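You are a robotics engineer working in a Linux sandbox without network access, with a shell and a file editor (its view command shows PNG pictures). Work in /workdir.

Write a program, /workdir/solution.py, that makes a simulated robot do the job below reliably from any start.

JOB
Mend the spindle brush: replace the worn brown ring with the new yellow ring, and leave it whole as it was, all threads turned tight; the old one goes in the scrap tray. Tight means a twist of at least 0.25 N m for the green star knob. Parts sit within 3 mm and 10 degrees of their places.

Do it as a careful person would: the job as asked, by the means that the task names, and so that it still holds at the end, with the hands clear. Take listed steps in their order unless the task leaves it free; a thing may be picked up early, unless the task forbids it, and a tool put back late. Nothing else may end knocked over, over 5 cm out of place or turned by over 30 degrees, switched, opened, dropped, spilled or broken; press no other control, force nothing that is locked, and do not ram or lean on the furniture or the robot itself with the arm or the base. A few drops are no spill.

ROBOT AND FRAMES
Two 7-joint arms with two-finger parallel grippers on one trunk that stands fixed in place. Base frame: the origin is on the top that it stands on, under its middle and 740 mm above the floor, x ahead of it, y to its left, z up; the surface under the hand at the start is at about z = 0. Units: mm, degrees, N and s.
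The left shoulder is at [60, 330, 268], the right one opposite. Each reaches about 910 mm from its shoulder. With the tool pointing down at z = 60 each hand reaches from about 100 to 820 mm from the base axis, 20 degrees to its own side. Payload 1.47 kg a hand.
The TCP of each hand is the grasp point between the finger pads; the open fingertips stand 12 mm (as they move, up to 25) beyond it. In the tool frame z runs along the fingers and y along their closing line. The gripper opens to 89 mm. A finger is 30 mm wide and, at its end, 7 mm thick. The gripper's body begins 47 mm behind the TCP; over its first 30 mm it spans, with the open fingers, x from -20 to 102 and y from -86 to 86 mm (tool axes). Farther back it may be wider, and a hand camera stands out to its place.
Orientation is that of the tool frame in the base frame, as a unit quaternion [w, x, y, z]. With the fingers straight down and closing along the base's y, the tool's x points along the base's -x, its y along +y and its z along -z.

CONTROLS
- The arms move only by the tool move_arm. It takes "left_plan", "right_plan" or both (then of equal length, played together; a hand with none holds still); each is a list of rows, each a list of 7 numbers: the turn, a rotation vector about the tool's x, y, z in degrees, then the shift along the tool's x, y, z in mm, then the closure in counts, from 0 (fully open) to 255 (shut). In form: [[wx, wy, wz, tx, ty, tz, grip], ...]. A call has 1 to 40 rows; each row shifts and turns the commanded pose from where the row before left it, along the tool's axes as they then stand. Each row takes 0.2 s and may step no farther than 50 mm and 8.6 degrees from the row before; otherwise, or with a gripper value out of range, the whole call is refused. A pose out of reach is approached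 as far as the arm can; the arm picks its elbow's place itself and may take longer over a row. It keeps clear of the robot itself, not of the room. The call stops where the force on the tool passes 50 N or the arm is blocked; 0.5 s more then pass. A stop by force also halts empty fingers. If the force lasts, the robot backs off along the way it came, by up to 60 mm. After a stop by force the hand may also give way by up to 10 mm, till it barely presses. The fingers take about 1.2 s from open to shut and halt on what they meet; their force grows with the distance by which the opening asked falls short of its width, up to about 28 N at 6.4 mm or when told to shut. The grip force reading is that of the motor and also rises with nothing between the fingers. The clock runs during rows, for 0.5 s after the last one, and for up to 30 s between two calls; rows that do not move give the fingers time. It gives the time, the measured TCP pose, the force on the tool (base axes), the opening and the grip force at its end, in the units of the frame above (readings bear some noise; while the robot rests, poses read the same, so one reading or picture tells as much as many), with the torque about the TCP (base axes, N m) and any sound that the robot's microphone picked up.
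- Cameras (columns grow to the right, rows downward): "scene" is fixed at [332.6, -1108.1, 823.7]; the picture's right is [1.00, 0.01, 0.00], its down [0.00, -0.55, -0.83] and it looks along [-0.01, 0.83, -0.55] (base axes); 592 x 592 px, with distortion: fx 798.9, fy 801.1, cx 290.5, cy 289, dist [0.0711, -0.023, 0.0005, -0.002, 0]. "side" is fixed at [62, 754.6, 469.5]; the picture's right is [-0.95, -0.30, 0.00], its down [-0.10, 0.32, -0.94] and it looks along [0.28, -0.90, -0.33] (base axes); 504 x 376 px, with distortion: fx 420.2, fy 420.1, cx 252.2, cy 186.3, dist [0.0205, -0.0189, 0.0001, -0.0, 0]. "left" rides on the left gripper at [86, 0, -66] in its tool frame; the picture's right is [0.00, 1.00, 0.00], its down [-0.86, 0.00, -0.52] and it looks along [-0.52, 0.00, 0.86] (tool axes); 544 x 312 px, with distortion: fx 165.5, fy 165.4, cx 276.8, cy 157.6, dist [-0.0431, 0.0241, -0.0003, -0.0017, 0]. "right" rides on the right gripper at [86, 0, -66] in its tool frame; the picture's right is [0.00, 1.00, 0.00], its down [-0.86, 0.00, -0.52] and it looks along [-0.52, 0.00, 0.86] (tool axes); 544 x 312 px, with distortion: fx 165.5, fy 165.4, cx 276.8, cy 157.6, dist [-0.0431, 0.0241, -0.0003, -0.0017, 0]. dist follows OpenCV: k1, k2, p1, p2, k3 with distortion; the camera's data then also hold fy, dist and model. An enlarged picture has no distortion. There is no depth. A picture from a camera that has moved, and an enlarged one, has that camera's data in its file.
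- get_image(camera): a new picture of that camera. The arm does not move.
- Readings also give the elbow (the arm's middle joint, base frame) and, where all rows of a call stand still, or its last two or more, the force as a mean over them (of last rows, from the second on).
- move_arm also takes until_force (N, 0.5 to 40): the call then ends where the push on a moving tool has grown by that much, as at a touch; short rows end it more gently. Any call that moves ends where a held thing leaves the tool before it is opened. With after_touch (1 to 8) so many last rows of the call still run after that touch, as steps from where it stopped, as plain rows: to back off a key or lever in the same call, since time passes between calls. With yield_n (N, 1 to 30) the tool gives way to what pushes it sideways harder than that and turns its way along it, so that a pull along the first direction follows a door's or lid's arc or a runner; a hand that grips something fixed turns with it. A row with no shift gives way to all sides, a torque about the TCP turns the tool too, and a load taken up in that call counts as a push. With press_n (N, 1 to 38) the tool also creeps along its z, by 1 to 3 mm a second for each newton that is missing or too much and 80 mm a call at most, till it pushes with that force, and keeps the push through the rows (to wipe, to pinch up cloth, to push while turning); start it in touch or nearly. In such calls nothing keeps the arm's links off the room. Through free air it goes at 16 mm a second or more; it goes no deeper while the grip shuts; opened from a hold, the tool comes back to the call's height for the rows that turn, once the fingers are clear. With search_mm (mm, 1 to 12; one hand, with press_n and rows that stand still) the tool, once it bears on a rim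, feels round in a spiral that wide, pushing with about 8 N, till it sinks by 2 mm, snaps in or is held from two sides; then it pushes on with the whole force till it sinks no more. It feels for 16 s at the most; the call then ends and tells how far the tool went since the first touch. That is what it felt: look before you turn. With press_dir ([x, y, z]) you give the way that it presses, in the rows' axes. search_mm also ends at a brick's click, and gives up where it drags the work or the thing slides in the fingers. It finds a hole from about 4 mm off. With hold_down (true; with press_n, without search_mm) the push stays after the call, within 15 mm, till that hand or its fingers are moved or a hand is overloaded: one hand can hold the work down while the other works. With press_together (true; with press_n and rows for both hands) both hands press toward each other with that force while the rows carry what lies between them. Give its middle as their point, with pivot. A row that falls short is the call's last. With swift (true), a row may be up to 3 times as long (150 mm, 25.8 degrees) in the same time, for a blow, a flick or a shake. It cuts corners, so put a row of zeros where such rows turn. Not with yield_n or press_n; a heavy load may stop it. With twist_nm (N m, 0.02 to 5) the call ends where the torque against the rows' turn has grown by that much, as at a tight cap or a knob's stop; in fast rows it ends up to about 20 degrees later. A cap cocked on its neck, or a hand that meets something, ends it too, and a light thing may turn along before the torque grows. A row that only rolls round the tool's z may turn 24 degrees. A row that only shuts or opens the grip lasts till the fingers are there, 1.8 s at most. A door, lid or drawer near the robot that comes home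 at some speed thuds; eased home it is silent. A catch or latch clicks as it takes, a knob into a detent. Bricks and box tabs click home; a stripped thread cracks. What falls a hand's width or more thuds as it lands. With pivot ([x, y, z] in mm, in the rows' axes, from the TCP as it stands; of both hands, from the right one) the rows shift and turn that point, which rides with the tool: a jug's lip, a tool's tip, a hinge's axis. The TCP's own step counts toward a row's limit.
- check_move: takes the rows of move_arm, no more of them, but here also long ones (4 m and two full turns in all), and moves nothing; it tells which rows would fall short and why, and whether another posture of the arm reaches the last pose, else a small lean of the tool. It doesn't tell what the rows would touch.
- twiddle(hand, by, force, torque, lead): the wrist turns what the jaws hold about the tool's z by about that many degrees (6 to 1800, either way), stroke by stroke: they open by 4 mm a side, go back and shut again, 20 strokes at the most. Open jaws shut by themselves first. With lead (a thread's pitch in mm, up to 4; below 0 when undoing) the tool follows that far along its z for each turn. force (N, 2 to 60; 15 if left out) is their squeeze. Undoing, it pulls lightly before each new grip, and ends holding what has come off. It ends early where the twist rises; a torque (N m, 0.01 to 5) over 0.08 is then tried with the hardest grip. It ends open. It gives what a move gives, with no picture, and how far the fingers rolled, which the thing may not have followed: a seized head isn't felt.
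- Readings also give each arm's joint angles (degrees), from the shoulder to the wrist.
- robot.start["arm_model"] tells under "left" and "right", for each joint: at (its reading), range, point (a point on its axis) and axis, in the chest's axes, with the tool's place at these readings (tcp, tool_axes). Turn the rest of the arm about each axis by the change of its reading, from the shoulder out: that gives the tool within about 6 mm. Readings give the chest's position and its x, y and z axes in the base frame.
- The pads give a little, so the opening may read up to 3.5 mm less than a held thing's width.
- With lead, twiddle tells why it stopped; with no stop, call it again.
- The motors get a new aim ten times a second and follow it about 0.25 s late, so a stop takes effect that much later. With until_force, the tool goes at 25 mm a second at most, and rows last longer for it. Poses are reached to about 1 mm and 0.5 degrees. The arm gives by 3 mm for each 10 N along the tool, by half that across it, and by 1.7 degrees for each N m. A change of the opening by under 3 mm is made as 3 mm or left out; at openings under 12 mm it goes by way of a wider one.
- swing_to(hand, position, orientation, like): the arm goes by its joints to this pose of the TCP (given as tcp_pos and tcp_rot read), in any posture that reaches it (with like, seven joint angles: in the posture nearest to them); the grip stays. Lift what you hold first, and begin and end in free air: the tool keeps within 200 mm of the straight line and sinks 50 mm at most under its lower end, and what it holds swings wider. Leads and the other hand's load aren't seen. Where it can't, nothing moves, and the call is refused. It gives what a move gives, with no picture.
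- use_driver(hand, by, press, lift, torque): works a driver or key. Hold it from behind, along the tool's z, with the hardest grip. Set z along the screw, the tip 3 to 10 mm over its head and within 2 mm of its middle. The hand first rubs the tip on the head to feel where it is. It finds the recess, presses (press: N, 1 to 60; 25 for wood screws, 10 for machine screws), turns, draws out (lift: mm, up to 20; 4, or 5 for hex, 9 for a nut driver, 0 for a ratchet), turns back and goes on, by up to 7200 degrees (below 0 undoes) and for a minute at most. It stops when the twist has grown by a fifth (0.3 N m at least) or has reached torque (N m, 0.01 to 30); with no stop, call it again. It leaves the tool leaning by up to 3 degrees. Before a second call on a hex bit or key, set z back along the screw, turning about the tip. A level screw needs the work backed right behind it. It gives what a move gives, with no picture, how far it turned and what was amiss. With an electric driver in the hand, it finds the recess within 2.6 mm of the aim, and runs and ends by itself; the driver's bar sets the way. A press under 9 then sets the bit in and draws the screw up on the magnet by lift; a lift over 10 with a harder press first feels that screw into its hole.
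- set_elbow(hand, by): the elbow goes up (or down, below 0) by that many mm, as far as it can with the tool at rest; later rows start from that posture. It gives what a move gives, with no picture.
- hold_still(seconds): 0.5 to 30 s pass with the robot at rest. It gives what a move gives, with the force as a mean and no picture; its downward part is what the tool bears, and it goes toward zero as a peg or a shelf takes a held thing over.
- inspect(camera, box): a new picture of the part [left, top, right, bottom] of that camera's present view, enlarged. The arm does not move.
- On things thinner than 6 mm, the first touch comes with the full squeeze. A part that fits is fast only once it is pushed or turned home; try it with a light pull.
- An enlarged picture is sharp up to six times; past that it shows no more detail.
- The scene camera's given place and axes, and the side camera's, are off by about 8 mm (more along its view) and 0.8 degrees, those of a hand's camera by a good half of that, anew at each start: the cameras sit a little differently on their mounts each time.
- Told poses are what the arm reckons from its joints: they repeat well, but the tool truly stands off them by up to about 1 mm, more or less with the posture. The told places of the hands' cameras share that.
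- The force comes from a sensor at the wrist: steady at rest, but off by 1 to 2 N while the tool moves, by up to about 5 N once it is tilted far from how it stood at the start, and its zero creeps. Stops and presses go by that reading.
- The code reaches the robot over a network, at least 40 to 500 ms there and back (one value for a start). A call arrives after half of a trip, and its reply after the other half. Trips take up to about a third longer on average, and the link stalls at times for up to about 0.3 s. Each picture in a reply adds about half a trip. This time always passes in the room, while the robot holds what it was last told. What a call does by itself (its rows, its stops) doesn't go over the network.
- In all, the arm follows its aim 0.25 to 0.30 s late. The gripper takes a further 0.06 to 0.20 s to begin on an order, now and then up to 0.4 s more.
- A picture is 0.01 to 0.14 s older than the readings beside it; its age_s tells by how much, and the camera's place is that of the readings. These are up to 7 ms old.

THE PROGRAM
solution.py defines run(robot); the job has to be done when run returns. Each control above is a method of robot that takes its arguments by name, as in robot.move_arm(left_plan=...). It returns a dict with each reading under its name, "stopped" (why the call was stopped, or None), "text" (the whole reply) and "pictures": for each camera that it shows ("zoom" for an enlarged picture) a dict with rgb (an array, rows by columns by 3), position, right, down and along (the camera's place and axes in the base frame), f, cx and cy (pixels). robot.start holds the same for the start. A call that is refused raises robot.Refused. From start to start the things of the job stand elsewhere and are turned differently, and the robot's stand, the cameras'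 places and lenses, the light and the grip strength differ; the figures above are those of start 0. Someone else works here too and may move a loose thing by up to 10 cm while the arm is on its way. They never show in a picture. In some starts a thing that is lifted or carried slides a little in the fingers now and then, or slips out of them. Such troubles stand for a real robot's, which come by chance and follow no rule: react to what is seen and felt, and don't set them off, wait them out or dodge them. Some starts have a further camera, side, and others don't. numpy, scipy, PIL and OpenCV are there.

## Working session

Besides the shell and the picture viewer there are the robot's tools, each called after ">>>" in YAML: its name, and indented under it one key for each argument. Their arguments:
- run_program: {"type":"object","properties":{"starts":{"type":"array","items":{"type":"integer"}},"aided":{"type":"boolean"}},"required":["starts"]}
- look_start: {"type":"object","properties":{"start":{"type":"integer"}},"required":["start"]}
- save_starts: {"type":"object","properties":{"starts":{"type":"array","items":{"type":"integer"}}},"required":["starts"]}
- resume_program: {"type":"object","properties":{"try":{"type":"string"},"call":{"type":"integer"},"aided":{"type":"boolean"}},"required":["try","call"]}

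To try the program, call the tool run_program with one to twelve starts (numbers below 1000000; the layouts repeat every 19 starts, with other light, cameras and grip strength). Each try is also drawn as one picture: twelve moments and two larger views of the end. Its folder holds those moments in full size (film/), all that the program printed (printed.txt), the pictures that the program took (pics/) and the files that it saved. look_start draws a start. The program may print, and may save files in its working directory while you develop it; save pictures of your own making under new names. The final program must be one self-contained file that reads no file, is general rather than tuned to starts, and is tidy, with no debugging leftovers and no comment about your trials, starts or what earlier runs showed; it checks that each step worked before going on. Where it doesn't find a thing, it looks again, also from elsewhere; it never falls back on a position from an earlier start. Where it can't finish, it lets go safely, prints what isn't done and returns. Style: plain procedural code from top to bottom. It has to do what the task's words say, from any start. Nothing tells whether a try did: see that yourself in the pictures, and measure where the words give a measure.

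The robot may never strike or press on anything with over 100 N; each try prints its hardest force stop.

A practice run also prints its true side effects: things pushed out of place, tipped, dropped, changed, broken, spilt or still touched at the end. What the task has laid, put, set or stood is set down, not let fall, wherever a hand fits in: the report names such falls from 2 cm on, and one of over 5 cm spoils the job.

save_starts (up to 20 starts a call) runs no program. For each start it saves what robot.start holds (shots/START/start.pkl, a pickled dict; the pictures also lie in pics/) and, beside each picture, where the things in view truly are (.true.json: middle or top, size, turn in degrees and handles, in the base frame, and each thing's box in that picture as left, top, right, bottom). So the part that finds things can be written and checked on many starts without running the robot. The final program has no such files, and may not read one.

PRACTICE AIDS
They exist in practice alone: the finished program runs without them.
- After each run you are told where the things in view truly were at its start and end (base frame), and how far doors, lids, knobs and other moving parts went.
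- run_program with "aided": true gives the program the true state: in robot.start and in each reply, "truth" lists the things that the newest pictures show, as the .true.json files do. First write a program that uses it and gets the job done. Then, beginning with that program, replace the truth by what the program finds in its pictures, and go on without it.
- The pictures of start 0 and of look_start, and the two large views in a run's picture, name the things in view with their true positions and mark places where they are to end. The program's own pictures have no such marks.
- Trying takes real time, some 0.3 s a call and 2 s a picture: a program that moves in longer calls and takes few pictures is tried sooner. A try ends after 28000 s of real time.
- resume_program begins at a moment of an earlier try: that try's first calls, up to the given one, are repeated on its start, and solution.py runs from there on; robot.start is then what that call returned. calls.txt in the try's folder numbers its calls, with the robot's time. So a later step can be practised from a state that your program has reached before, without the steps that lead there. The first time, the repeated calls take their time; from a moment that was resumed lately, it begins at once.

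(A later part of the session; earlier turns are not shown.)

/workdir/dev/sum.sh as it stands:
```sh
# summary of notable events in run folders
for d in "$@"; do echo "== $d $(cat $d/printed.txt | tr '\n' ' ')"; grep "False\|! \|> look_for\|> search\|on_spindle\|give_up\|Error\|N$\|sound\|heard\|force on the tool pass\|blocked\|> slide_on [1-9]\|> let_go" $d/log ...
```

```bash
cd /workdir; sh dev/sum.sh runs/026_start*; grep -v "likeness\|> rest" runs/026_start37/log.txt | tail -32 | cut -c1-200
```

```text
== runs/026_start34 The brush is mended and the worn ring is in the scrap tray. 
== runs/026_start35 The brush is mended and the worn ring is in the scrap tray. 
== runs/026_start36 The brush is mended and the worn ring is in the scrap tray. 
== runs/026_start37 Stopped: the knob is not between the fingers. Not done: the brown ring is not in the scrap tray; the yellow ring is not on the spindle; the brush is not whole; the knob is not tight. 
 158.7 . 86 mo l [223.6 126.9 194.1] F [0.4 0.1 0.3] Mz -0.01 w 58.1 J 50 -42 1 158 1 64 155 heard: thud
 164.7 ! unscrew_knob RuntimeError('the knob is not between the fingers')
 164.7 > let_go
== runs/026_start38 The brush is mended and the worn ring is in the scrap tray. 
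 519.8 . 291 mo r [278.8 -8.9 243. ] F [ 0.5 0.3 -0.1] Mz -0.01 w 29.9 J 52 -16 3 132 1 64 -140 stopped in row 15 (right hand): the held thing lef
 520.6 > look_for knob right
 522.2 > search knob right ()
== runs/026_start39 The brush is mended and the worn ring is in the scrap tray. 
 215.1 < set_down = False 
 215.1 > look_for upper white ring left
 220.3 > search upper white ring left ()
 470.9 > look_for upper white ring left ([349. -9.5 0. ])
 475.6 > search upper white ring left ([349. -9.5 0. ])
== runs/026_start42 The brush is mended and the worn ring is in the scrap tray. 
== runs/026_start45 The brush is mended and the worn ring is in the scrap tray. 
 246.9 . 124 mo l [210.3 41.4 124.6] F [-0.2 -0.1 -0.2] Mz 0.01 w 14.1 J 41 -10 1 149 40 60 -134 stopped in row 6 (left hand): the held thing left
 246.9 < set_down = False 
 246.9 > look_for upper white ring left
 251.0 > search upper white ring left ()
== runs/026_start46 The brush is mended and the worn ring is in the scrap tray. 
== runs/026_start48 Stopped: the flange is lost. Not done: the brush is not whole; the knob is not tight. 
 579.5 . 255 mo l [352.9 45.8 203.4] F [-0.2 0.9 0.6] Mz 0.04 w 13.6 J 30 -16 0 143 45 52 -104 stopped in row 13 (left hand): the held thing lef
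 581.1 > look_for flange left
 583.3 > search flange left ()
 583.3 < spot pic flange () = False None
 586.8 < spot pic flange () = False None
 589.7 < spot pic flange () = False None
 592.6 < spot pic flange () = False None
 597.4 < spot pic flange () = False None
 600.5 < spot pic flange () = False None
 603.4 < spot pic flange () = False None
 603.4 < search = False 
 603.4 > on_spindle flange
 610.6 < on_spindle = False 
 610.6 ! look_for RuntimeError('the flange is lost')
== runs/026_start51 The brush is mended and the worn ring is in the scrap tray. 
 555.5 > look_for flange left ([304. 376. 0.])
 560.3 > search flange left ([304. 376. 0.])
== runs/026_start52 The brush is mended and the worn ring is in the scrap tray. 
 117.7   . 66 mo l [223.3 130.  184.4] F [3.9 2.7 1.9] Mz -0.05 w 42.7 J 51 -42 0 160 0 62 156 
 119.4   . 67 mo l [223.3 130.  184.4] F [0.4 0.2 0.4] Mz -0.01 w 58.1 J 51 -42 0 160 0 62 156 
 122.9   . 68 mo l [223.2 129.8 184.7] F [0.4 0.3 0.5] Mz -0.01 w 58.1 J 118 -75 -52 155 -50 91 -112 
 123.7   . 69 mo l [223.2 129.8 184.1] F [0.4 0.1 0.3] Mz -0.01 w 58.1 J 118 -75 -52 155 -50 91 -111 
 125.7   . 70 mo l [223.3 130.  184.2] F [0.6 0.1 0.5] Mz -0.02 w 40.2 J 118 -75 -52 155 -50 91 -111 
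 129.1   . 71 mo l [223.2 130.  185.2] F [4.3 2.6 1.6] Mz -0.05 w 39.2 J 51 -42 0 160 0 63 156 
 130.7   . 72 mo l [223.2 130.  185.1] F [ 0.5 -0.1  0.4] Mz -0.01 w 58.1 J 51 -42 0 160 0 63 156 
 134.2   . 73 mo l [223.4 129.3 185.4] F [0.2 0.2 0.4] Mz -0.01 w 58.1 J 119 -75 -52 154 -50 91 -111 
 135.0   . 74 mo l [223.4 129.6 185.6] F [0.3 0.1 0.3] Mz -0.01 w 58.1 J 119 -75 -52 154 -50 91 -111 
 137.1   . 75 mo l [223.4 129.9 185.8] F [3.1 1.8 0.3] Mz -0.01 w 39.9 J 119 -75 -52 154 -50 91 -111 
 140.6   . 76 mo l [223.  130.9 187.1] F [0.9 5.2 3.2] Mz -0.04 w 38.8 J 50 -42 0 159 0 63 156 
 141.8    . 77 mo l [222.9 130.9 187.1] F [-1.   2.8  2.6] Mz -0.01 w 38.8 J 50 -42 0 159 0 63 156 stopped in row 4 (left hand): the force on the tool changed by as much as was asked; the commanded po
 142.7    . 78 mo l [223.  130.9 187.1] F [-2.1 13.2  8.5] Mz 0.04 w 38.8 J 50 -42 0 159 0 63 156 
 142.7   < knob_is_free = False 
 144.3   . 79 mo l [223.  130.9 187. ] F [0.6 0.1 0.1] Mz -0.01 w 58.4 J 50 -42 0 159 0 63 156 
 147.7   . 80 mo l [223.4 127.8 186.1] F [ 0.4  0.1 -0.2] Mz 0.0 w 58.4 J 119 -75 -52 154 -50 91 -112 
 148.5   . 81 mo l [223.4 127.8 186.1] F [0.4 0.1 0. ] Mz 0.0 w 58.4 J 119 -75 -52 154 -50 91 -112 
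 150.7   . 82 mo l [224.5 129.3 186.6] F [4.8 6.2 0.9] Mz -0.06 w 42.0 J 118 -74 -52 154 -49 91 -112 
 154.2   . 83 mo l [222.8 131.4 187.8] F [ 0.5 11.5  4.7] Mz -0.02 w 38.8 J 50 -42 0 159 0 64 155 
 156.0    . 84 mo l [223.6 128.2 195.5] F [-0.6  1.   7.3] Mz 0.0 w 38.8 J 50 -42 0 158 1 64 155 stopped in row 6 (left hand): the force on the tool changed by as much as was asked; the commanded pose
 156.8    . 85 mo l [223.7 126.8 194. ] F [-1.6  1.  18.2] Mz 0.01 w 38.5 J 50 -42 1 158 1 64 155 
 156.8   < knob_is_free = False 
 158.7   . 86 mo l [223.6 126.9 194.1] F [0.4 0.1 0.3] Mz -0.01 w 58.1 J 50 -42 1 158 1 64 155  heard: thud
 162.1   . 87 mo l [222.7 129.8 183.8] F [0.8 0.1 0.2] Mz -0.01 w 58.1 J 118 -74 -52 155 -50 90 -112 
 162.9   . 88 mo l [222.2 129.4 187.7] F [0.5 0.  0.2] Mz -0.02 w 58.1 J 118 -74 -51 154 -49 91 -112 
 164.7   . 89 mo l [222.6 130.1 187.5] F [1.7 2.7 0.5] Mz -0.01 w 7.7 J 118 -74 -51 154 -49 91 -112 
 164.7   ! unscrew_knob RuntimeError('the knob is not between the fingers')
 164.7  > let_go
 166.5   . 90 mo l [222.8 129.4 187.2] F [0.6 0.1 0.1] Mz -0.01 w 80.5 J 118 -74 -52 154 -49 90 -112 
 167.9   . 91 mo l [221.7 129.6 243. ] F [0.4 0.1 0.2] Mz -0.01 w 80.5 J 120 -72 -44 147 -42 96 -112 
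 169.0   . 92 mo r [ 349.7 -252.2  469.4] F [-0.4 -0.6  0.1] Mz 0.0 w 80.5 J 17 -27 -1 102 0 105 -134 
 169.0  END
```

```bash
cd /workdir && grep -v "> rest" runs/026_start48/log.txt | grep -A70 "put_on flange" | cut -c1-170
```

```text
 565.3  > put_on flange
 565.3   > take flange 
 565.3    < choose_grip flange [352.  40.   0.] ((left,_,35),(left,_,35),(right,_,35),(left,_,-30)) = (left,-105,35) 
 567.4    . 249 sw l [353.7  43.8 243.9] F [-0.5  0.5  0.4] Mz 0.06 w 74.8 J 26 -18 2 139 42 58 -99 
 569.3    . 250 mo l [352.7  44.1  73.1] F [0.  0.7 0. ] Mz 0.03 w 60.7 J 30 4 3 146 64 37 -127 
 569.3    . 251 inspect
 569.3     < likeness pic flange [352.  40.   0.] 35 = (_,_) 1.00 [352.  42.   0.]
 569.3     < fit_edges pic flange [352.  42.   0.] 5 0 = ([352.4  41.7   0. ],0,0.69) 
 569.3    < measure pic flange [352.  40.   0.] 35 = ([352.4  41.7   0. ],0) 
 569.3    < choose_grip flange [352.4  41.7   0. ] ((left,_,35),(left,[-105],35)) = (left,-105,35) 
 571.5    . 252 mo l [353.4  44.9  58.6] F [0.  0.5 0.3] Mz 0.03 w 60.7 J 30 6 3 146 67 36 -131 
 573.7     . 253 mo l [353.2  45.6  28.8] F [-0.1  0.6  0.5] Mz 0.03 w 60.7 J 29 12 4 144 73 34 -137 
 573.7    < lower left [353.4  45.5  28.7] _ 8 = 0.13 
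 576.1    . 254 mo l [353.2  45.5  28.8] F [-0.3  0.1  1.2] Mz 0.03 w 39.1 J 29 12 4 144 73 34 -137 
 579.5    . 255 mo l [352.9  45.8 203.4] F [-0.2  0.9  0.6] Mz 0.04 w 13.6 J 30 -16 0 143 45 52 -104 stopped in row 13 (left hand): the held thing left the tool; the comm
 581.1    . 256 mo l [353.   45.5 243.5] F [-0.3  0.7  0.5] Mz 0.05 w 0.0 J 29 -19 0 140 41 57 -99 
 581.1    > look_for flange left
 583.3     . 257 mo l [353.1  45.5 243.4] F [0.  0.8 0.5] Mz 0.02 w 60.5 J 29 -19 0 140 41 57 -99 
 583.3     > search flange left ()
 583.3      . 258 get_image
 583.3       < likeness pic flange [250.   0.   0.] 700 = (_,_) 0.30 [339.5  47.5   0. ]
 583.3      < spot pic flange () = False None
 586.8      . 259 sw l [259.9 190.5 450.5] F [-0.2  1.3  0. ] Mz 0.1 w 60.5 J 19 -19 -1 100 17 126 -145 
 586.8      . 260 get_image
 586.8       < likeness pic flange [250.   0.   0.] 700 = (_,_) 0.24 [ 598.5 -607.     0. ]
 586.8      < spot pic flange () = False None
 589.7      . 261 sw l [303.3 351.5 450.4] F [-0.1  1.   0.4] Mz 0.05 w 60.5 J -20 -19 -2 100 17 126 -144 
 589.7      . 262 get_image
 589.7       < likeness pic flange [250.   0.   0.] 700 = (_,_) 0.31 [360.5  40.5   0. ]
 589.7      < spot pic flange () = False None
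 592.6      . 263 sw l [247.  487.2 450.5] F [-0.2  0.5  0.5] Mz 0.03 w 60.5 J -54 -19 -3 100 17 126 -144 
 592.6      . 264 get_image
 592.6       < likeness pic flange [250.   0.   0.] 700 = (_,_) 0.33 [206.5 -71.5   0. ]
 592.6      < spot pic flange () = False None
 595.5       . 265 sw l [350.2 407.1 470.3] F [ 0.1 -0.1  1.1] Mz 0.0 w 60.5 J -16 -27 1 102 0 106 -136 
 597.4      . 266 sw r [ 259.3 -190.   450. ] F [ 0.9  0.8 -0.5] Mz 0.07 w 75.2 J 18 -19 0 100 17 126 -145 
 597.4      . 267 get_image
 597.4       < likeness pic flange [250.   0.   0.] 700 = (_,_) 0.27 [ 448.  -652.5    0. ]
 597.4      < spot pic flange () = False None
 600.5      . 268 sw r [ 303.  -351.3  450.2] F [ 1.8  0.2 -0.5] Mz 0.12 w 75.2 J -19 -19 -2 100 17 126 -145 
 600.5      . 269 get_image
 600.5       < likeness pic flange [250.   0.   0.] 700 = (_,_) 0.30 [343.  58.   0.]
 600.5      < spot pic flange () = False None
 603.4      . 270 sw r [ 246.6 -487.   450.1] F [ 1.8 -0.5 -0.6] Mz 0.13 w 75.2 J -53 -19 -3 100 17 126 -144 
 603.4      . 271 get_image
 603.4       < likeness pic flange [250.   0.   0.] 700 = (_,_) 0.36 [346.5  68.5   0. ]
 603.4      < spot pic flange () = False None
 603.4     < search = False 
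 603.4     > on_spindle flange
 606.7       . 272 sw r [ 359.8 -329.4  470. ] F [0.7 0.2 0.8] Mz 0.01 w 75.2 J -1 -27 1 102 0 105 -135 
 609.0      . 273 sw l [225.1  31.4 242.2] F [-0.3  1.3  0.1] Mz 0.11 w 60.5 J 40 -18 0 137 34 78 -122 
 610.6      . 274 mo l [225.4  32.  241.8] F [-0.4  1.4  0.1] Mz 0.12 w 80.5 J 40 -18 0 137 33 78 -122 
 610.6      . 275 inspect
 610.6       < likeness pic flange [222.4  30.4 160. ] 4 = (_,_) 0.17 [222.4  26.4 160. ]
 610.6      < measure pic flange [222.4  30.4 160. ] 4 = None 
 610.6     < on_spindle = False 
 610.6     ! look_for RuntimeError('the flange is lost')
 610.6    ! take RuntimeError('the flange is lost')
 610.6   ! put_on RuntimeError('the flange is lost')
 610.6  > let_go
 612.6   . 276 mo l [225.4  32.  241.8] F [-0.2  1.3  0. ] Mz 0.1 w 80.5 J 40 -18 0 137 33 78 -122 
 614.0   . 277 mo r [ 359.7 -329.7  469.8] F [0.6 0.  0.6] Mz 0.0 w 80.5 J -1 -27 1 102 0 105 -135 
 614.0  END
```

```bash
cd /workdir && grep -v "likeness\|> rest" runs/026_start37/log.txt | grep -B22 -A22 "> unscrew_knob" | cut -c1-150; grep "choose_stance" runs/026_start37/log.txt
```

```text
  63.8    < measure pic knob [223.  129.5 154. ] 30 = ([224.  131.7 157.3],0) 
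  63.8     < fit_edges pic knob [223.  128.5 154. ] 5 14 = ([223.1 129.4 154.2],0,0.79) 
  63.8    < measure pic knob [223.  129.5 154. ] 30 = ([223.1 129.4 154.2],0) 
  63.8     < fit_edges pic knob [224.  129.5 154. ] 5 14 = ([222.7 129.4 154.2],0,0.75) 
  63.8    < measure pic knob [223.  129.5 154. ] 30 = ([222.7 129.4 154.2],0) 
  63.8     < fit_edges pic knob [223.  129.5 154. ] 5 14 = ([223.  129.6 154. ],0,0.76) 
  63.8    < measure pic knob [223.  129.5 154. ] 30 = ([223.  129.6 154. ],0) 
  63.8     < fit_edges pic knob [223.  129.5 154. ] 5 14 = ([223.1 129.5 156.3],0,0.80) 
  63.8    < measure pic knob [223.  129.5 154. ] 30 = ([223.1 129.5 156.3],0) 
  63.8   < solve_mount (pic,pic,pic,pic) [223.  129.5 154. ] = ([223.  129.6 154. ],7) 
  63.8  < calibrate = None [ -2.8  -0.2 -10.   -0.   -0.6   0.2] [223.  129.6   0. ]
  63.8  < spot pic scrap tray = True [249.5 412.5   0. ]
  63.8  < spot pic yellow ring = True [251. -27.   0.]
  63.8  < choose_stance (left) = None ('left', np.int64(60), np.int64(150), np.int64(315))
  68.6   . 43 mo l [206.4  99.1 325. ] F [0.2 0.2 0.4] Mz 0.0 w 70.3 J 76 -22 2 124 -22 104 138 
  70.1   . 44 sw l [222.9 129.7 241.7] F [0.  0.2 0.3] Mz 0.0 w 70.3 J 52 -45 0 151 0 73 156 
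  73.3    . 45 mo l [223.  129.8 180.5] F [0.3 0.5 0.2] Mz 0.0 w 70.3 J 51 -42 0 160 0 62 155 
  73.3   < lower left [223.  129.6 180.9] _ 8 = -0.39 
  73.3   . 46 inspect
  73.3    < fit_edges pic knob [225.  125.6 154. ] 5 0 = ([223.  129.4 154. ],0,0.76) 
  73.3   < measure pic knob [223.  129.6 154. ] 10 = ([223.  129.4 154. ],0) 
  73.3  < sight_knob = [223.  129.4 154. ] 
  73.3  > unscrew_knob 5
  74.9   . 47 mo l [222.9 129.8 181.5] F [0.2 0.2 0.2] Mz 0.0 w 58.4 J 51 -42 0 160 0 62 155 
  78.4   . 48 mo l [223.5 129.6 180.7] F [0.4 0.4 0.1] Mz -0.02 w 58.4 J 118 -75 -53 155 -50 90 -112 
  79.2   . 49 mo l [223.2 129.7 180.5] F [0.1 0.2 0.4] Mz -0.01 w 58.4 J 118 -75 -53 155 -50 90 -112 
  80.6   . 50 mo l [223.3 130.  181.1] F [ 1.6 -1.2  0.2] Mz -0.12 w 38.1 J 118 -75 -53 155 -50 90 -112 
  84.0   . 51 mo l [223.3 130.  182. ] F [5.1 4.9 2.7] Mz -0.04 w 38.1 J 52 -42 -1 160 0 62 156 
  86.1   . 52 mo l [223.3 129.9 181.9] F [0.2 0.2 0.3] Mz -0.01 w 58.1 J 51 -42 0 160 0 62 156 
  89.5   . 53 mo l [223.2 130.1 182.1] F [0.2 0.  0.5] Mz -0.02 w 58.1 J 118 -75 -53 155 -50 91 -112 
  90.3   . 54 mo l [223.  129.9 181. ] F [0.3 0.2 0.3] Mz -0.01 w 58.1 J 118 -75 -53 155 -50 91 -111 
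  92.3   . 55 mo l [223.2 130.  181.1] F [-0.5  3.7  1.5] Mz 0.03 w 41.6 J 118 -75 -53 155 -50 91 -111 
  95.8   . 56 mo l [223.3 130.3 182.3] F [1.  6.1 3.6] Mz -0.05 w 38.8 J 51 -42 -1 160 0 62 157 
  97.4   . 57 mo l [223.3 130.3 182.2] F [0.5 0.2 0.4] Mz -0.01 w 58.4 J 51 -42 -1 160 0 62 157 
 100.8   . 58 mo l [223.4 129.9 182.3] F [0.6 0.3 0.5] Mz -0.01 w 58.4 J 118 -75 -53 155 -50 91 -111 
 101.6   . 59 mo l [223.4 129.8 182.5] F [0.5 0.1 0.4] Mz -0.01 w 58.4 J 118 -75 -53 155 -50 91 -111 
 103.0   . 60 mo l [223.4 129.9 182.6] F [3.2 1.5 0.3] Mz -0.04 w 42.0 J 118 -75 -53 155 -50 91 -111 
 106.5   . 61 mo l [223.2 129.9 183.9] F [4.4 2.9 1.6] Mz -0.06 w 42.0 J 51 -42 0 160 0 62 156 
 108.1   . 62 mo l [223.2 129.9 183.9] F [0.3 0.1 0.5] Mz -0.02 w 58.8 J 51 -42 0 160 0 62 156 
 111.5   . 63 mo l [222.9 129.1 183.2] F [0.3 0.1 0.5] Mz -0.01 w 58.8 J 119 -75 -53 155 -50 91 -111 
 112.3   . 64 mo l [223.  129.6 183.1] F [0.4 0.2 0.3] Mz -0.01 w 58.8 J 119 -75 -53 155 -50 91 -111 
 114.3   . 65 mo l [223.1 129.9 183.3] F [0.3 0.3 0.4] Mz 0.0 w 42.7 J 119 -75 -53 155 -50 91 -111 
 117.7   . 66 mo l [223.3 130.  184.4] F [3.9 2.7 1.9] Mz -0.05 w 42.7 J 51 -42 0 160 0 62 156 
 119.4   . 67 mo l [223.3 130.  184.4] F [0.4 0.2 0.4] Mz -0.01 w 58.1 J 51 -42 0 160 0 62 156 
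 122.9   . 68 mo l [223.2 129.8 184.7] F [0.4 0.3 0.5] Mz -0.01 w 58.1 J 118 -75 -52 155 -50 91 -112 
  12.9  < choose_stance {'left': 1, 'right': -1} = None ('left', np.int64(60), np.int64(150), np.int64(315))
  63.8  < choose_stance (left) = None ('left', np.int64(60), np.int64(150), np.int64(315))
```

```bash
cd /workdir && grep "\. 8[45] \|\. 77 " runs/026_start37/log.txt | cut -c1-400; for s in 34 35 36 42 38 39 45 46 48 51 52; do grep "choose_stance" runs/026_start$s/log.txt | tail -1 | cut -c30-; grep -A200 "> unscrew_knob" runs/026_start$s/log.txt | grep -B7 -m1 "knob_is_free  *= True" | cut -c1-110 | sed -n '1,3p;6,7p'; done
```

```text
 141.8    . 77 mo l [222.9 130.9 187.1] F [-1.   2.8  2.6] Mz -0.01 w 38.8 J 50 -42 0 159 0 63 156 stopped in row 4 (left hand): the force on the tool changed by as much as was asked; the commanded pose now li
 156.0    . 84 mo l [223.6 128.2 195.5] F [-0.6  1.   7.3] Mz 0.0 w 38.8 J 50 -42 0 158 1 64 155 stopped in row 6 (left hand): the force on the tool changed by as much as was asked; the commanded pose now li
 156.8    . 85 mo l [223.7 126.8 194. ] F [-1.6  1.  18.2] Mz 0.01 w 38.5 J 50 -42 1 158 1 64 155 
) = None ('left', np.int64(60), np.int64(150), np.int64(315))
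 143.1   < knob_is_free = False 
 144.3   . 71 mo l [174.1 180.4 186.4] F [ 0.   0.  -0.3] Mz 0.01 w 58.4 J 47 -64 5 168 5 76 153 
 147.8   . 72 mo l [174.4 180.5 186. ] F [-0.2  0.1 -0.2] Mz 0.0 w 58.4 J 127 -101 -44 162 -49 114 -97 
 154.0   . 75 mo l [173.6 179.8 187.5] F [-2.7 -1.3 -0.1] Mz 0.0 w 42.0 J 47 -64 5 168 5 76 153 
 155.8    . 76 mo l [173.9 180.4 199.7] F [ 0.   0.  -0.6] Mz 0.0 w 42.0 J 47 -64 5 166 4 78 153 
) = None ('left', np.int64(45), np.int64(150), np.int64(315))
 150.3   < knob_is_free = False 
 152.1   . 76 mo l [223.1  80.5 186.3] F [-0.1  0.2 -0.3] Mz 0.01 w 58.3 J 55 -32 1 153 1 59 161 
 155.8   . 77 mo l [222.5  79.4 186.5] F [0.1 0.1 0.1] Mz 0.01 w 58.3 J 120 -57 -53 150 -44 77 -114 
 162.3   . 80 mo l [223.   79.5 188. ] F [1.1 0.1 0.6] Mz 0.01 w 41.2 J 55 -32 2 153 1 59 161 
 164.3    . 81 mo l [222.9  79.4 199.3] F [ 0.1  0.3 -0.7] Mz 0.0 w 41.2 J 55 -33 2 152 1 61 161 
) = None ('left', np.int64(-150), np.int64(135), np.int64(315))
 164.0   < knob_is_free = False 
 165.8   . 76 mo l [223.2  30.  186.7] F [ 0.   0.2 -0.1] Mz -0.01 w 58.3 J 56 -23 5 146 2 56 150 
 169.4   . 77 mo l [222.8  30.4 186.8] F [0.  0.1 0. ] Mz 0.01 w 58.3 J 113 -33 -47 145 -27 62 -141 
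 176.1   . 80 mo l [222.8  31.  187.7] F [1.9 0.1 0.3] Mz 0.0 w 42.0 J 56 -22 5 146 3 57 149 
 178.1    . 81 mo l [222.   30.1 199.4] F [-0.2  0.2 -0.5] Mz -0.01 w 42.0 J 56 -23 5 144 3 59 149 
) = None ('left', np.int64(45), np.int64(135), np.int64(315))
 173.2   < knob_is_free = False 
 175.2   . 82 mo l [172.9 129.4 186.5] F [-0.1  0.   0. ] Mz 0.01 w 58.5 J 56 -51 4 163 4 67 147 
 178.7   . 83 mo l [174.  130.9 186.2] F [ 0.1 -0.2  0.2] Mz 0.02 w 58.5 J 128 -83 -49 158 -49 98 -114 
 185.5   . 86 mo l [173.5 130.2 187.9] F [-4.6 -2.4  0.5] Mz 0.02 w 42.2 J 56 -50 4 163 4 68 146 
 187.4    . 87 mo l [175.1 131.2 199.7] F [-0.1 -0.3 -0.5] Mz 0.01 w 42.2 J 55 -51 4 161 3 70 146 
t) = None ('right', np.int64(150), np.int64(-105), np.int64(315))
 141.0   < knob_is_free = False 
 142.7   . 76 mo r [ 222.3 -120.6  186.8] F [0.  0.3 0. ] Mz 0.01 w 58.3 J 53 -40 -1 158 -1 62 -157 
 146.1   . 77 mo r [ 224.6 -119.7  186.7] F [0.2 0.3 0.2] Mz 0.03 w 58.3 J -15 -71 52 154 49 88 112 
 152.2   . 80 mo r [ 223.7 -120.   188.1] F [-1.7  3.   0.8] Mz 0.0 w 42.1 J 54 -40 -2 158 -1 62 -157 
 154.0    . 81 mo r [ 224.1 -120.3  199.5] F [ 0.3  0.4 -0.3] Mz 0.01 w 42.1 J 54 -41 -1 156 -1 64 -157 
) = None ('left', np.int64(-180), np.int64(135), np.int64(315))
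 144.5   < knob_is_free = False 
 145.6   . 75 mo l [ 222.2 -119.   186.1] F [-0.2  0.1  0.1] Mz 0.0 w 58.4 J 44 4 27 119 -2 57 162 
 149.0   . 76 mo l [ 221.6 -119.7  186.3] F [-0.5 -0.1  0.2] Mz 0.0 w 58.4 J 28 6 43 119 -4 57 -152 
 155.1   . 79 mo l [ 222.6 -119.2  187.8] F [1.6 1.4 0.3] Mz 0.0 w 41.6 J 43 4 28 119 -3 57 162 
 156.9    . 80 mo l [ 222.8 -119.8  199.4] F [-0.3  0.1 -0.3] Mz -0.01 w 41.6 J 43 4 28 118 -2 59 161 
) = None ('left', np.int64(-150), np.int64(165), np.int64(315))
 178.1   < knob_is_free = False 
 179.7   . 91 mo l [213.1 183.7 187.7] F [ 0.   0.2 -0.1] Mz 0.0 w 58.4 J 39 -55 4 165 4 71 160 
 183.2   . 92 mo l [215.7 182.1 187.3] F [-0.2  0.1 -0.2] Mz 0.0 w 58.4 J 113 -90 -48 160 -50 104 -97 
 189.3   . 95 mo l [215.1 181.1 188.1] F [-1.1 -2.9 -0.7] Mz 0.01 w 42.0 J 39 -55 4 165 4 70 160 
 191.1    . 96 mo l [215.  181.7 200.5] F [-0.1  0.1 -0.5] Mz 0.0 w 42.0 J 39 -56 4 163 4 72 160 
) = None ('left', np.int64(-165), np.int64(135), np.int64(315))
 188.7   < knob_is_free = False 
 190.3   . 75 mo l [ 223.3 -120.7  185.9] F [-0.3  0.   0.2] Mz 0.0 w 58.0 J 46 5 25 119 -2 57 162 
 194.2   . 76 mo l [ 223.2 -119.9  186.6] F [-0.3  0.1  0.2] Mz -0.01 w 58.0 J 31 5 40 119 -4 57 -152 
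 201.8   . 79 mo l [ 223.2 -119.8  187.8] F [-0.1  0.2  0.3] Mz 0.0 w 42.4 J 44 5 26 119 -2 57 162 
 204.2    . 80 mo l [ 223.1 -119.9  200.2] F [-0.3 -0.1 -0.1] Mz 0.0 w 42.4 J 44 4 26 118 -2 59 162 
) = None ('left', np.int64(-150), np.int64(135), np.int64(315))
 182.1   < knob_is_free = False 
 183.7   . 76 mo l [222.9  30.6 186.7] F [0.  0.  0.3] Mz 0.0 w 58.4 J 55 -22 6 146 3 56 150 
 187.4   . 77 mo l [222.6  30.7 186.1] F [-0.3  0.1  0.5] Mz 0.0 w 58.4 J 112 -32 -46 145 -26 62 -142 
 194.7   . 80 mo l [222.7  30.7 187.2] F [0.2 0.8 0.5] Mz 0.0 w 42.8 J 55 -22 6 146 3 57 149 
 196.9    . 81 mo l [222.7  30.7 200. ] F [-0.3  0.3  0.3] Mz 0.0 w 42.8 J 55 -24 6 145 3 59 149 
) = None ('left', np.int64(90), np.int64(-180), np.int64(315))
 165.5   < knob_is_free = False 
 166.9   . 82 mo l [284.8 252.7 186. ] F [0.1 0.  0.1] Mz -0.01 w 57.9 J 19 -48 0 162 0 66 154 
 170.6   . 83 mo l [284.6 252.7 186.2] F [0.3 0.1 0.2] Mz -0.01 w 57.9 J 89 -84 -51 156 -51 99 -110 
 177.5   . 86 mo l [284.8 252.5 187.8] F [ 1.2 -0.4  0.9] Mz -0.01 w 38.7 J 19 -48 0 162 0 66 154 
 179.6    . 87 mo l [284.5 252.5 199.8] F [ 0.1 -0.1 -0.3] Mz -0.01 w 38.7 J 18 -49 0 160 0 68 154 
) = None ('left', np.int64(-150), np.int64(165), np.int64(315))
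 165.2   < knob_is_free = False 
 166.9   . 81 mo l [223.1 179.6 186.8] F [-0.3 -0.3  0. ] Mz 0.0 w 58.0 J 39 -53 4 164 3 68 160 
 170.4   . 82 mo l [223.6 181.3 186.9] F [-0.5 -0.5  0.1] Mz 0.01 w 58.0 J 111 -88 -48 159 -50 102 -100 
 176.8   . 85 mo l [223.1 181.  188.1] F [-3.4 -1.   0.8] Mz 0.0 w 39.6 J 38 -53 3 164 3 69 159 
 178.8    . 86 mo l [223.6 181.5 199.9] F [-0.3 -0.4 -0.4] Mz 0.0 w 39.6 J 38 -53 3 162 3 71 159 
```

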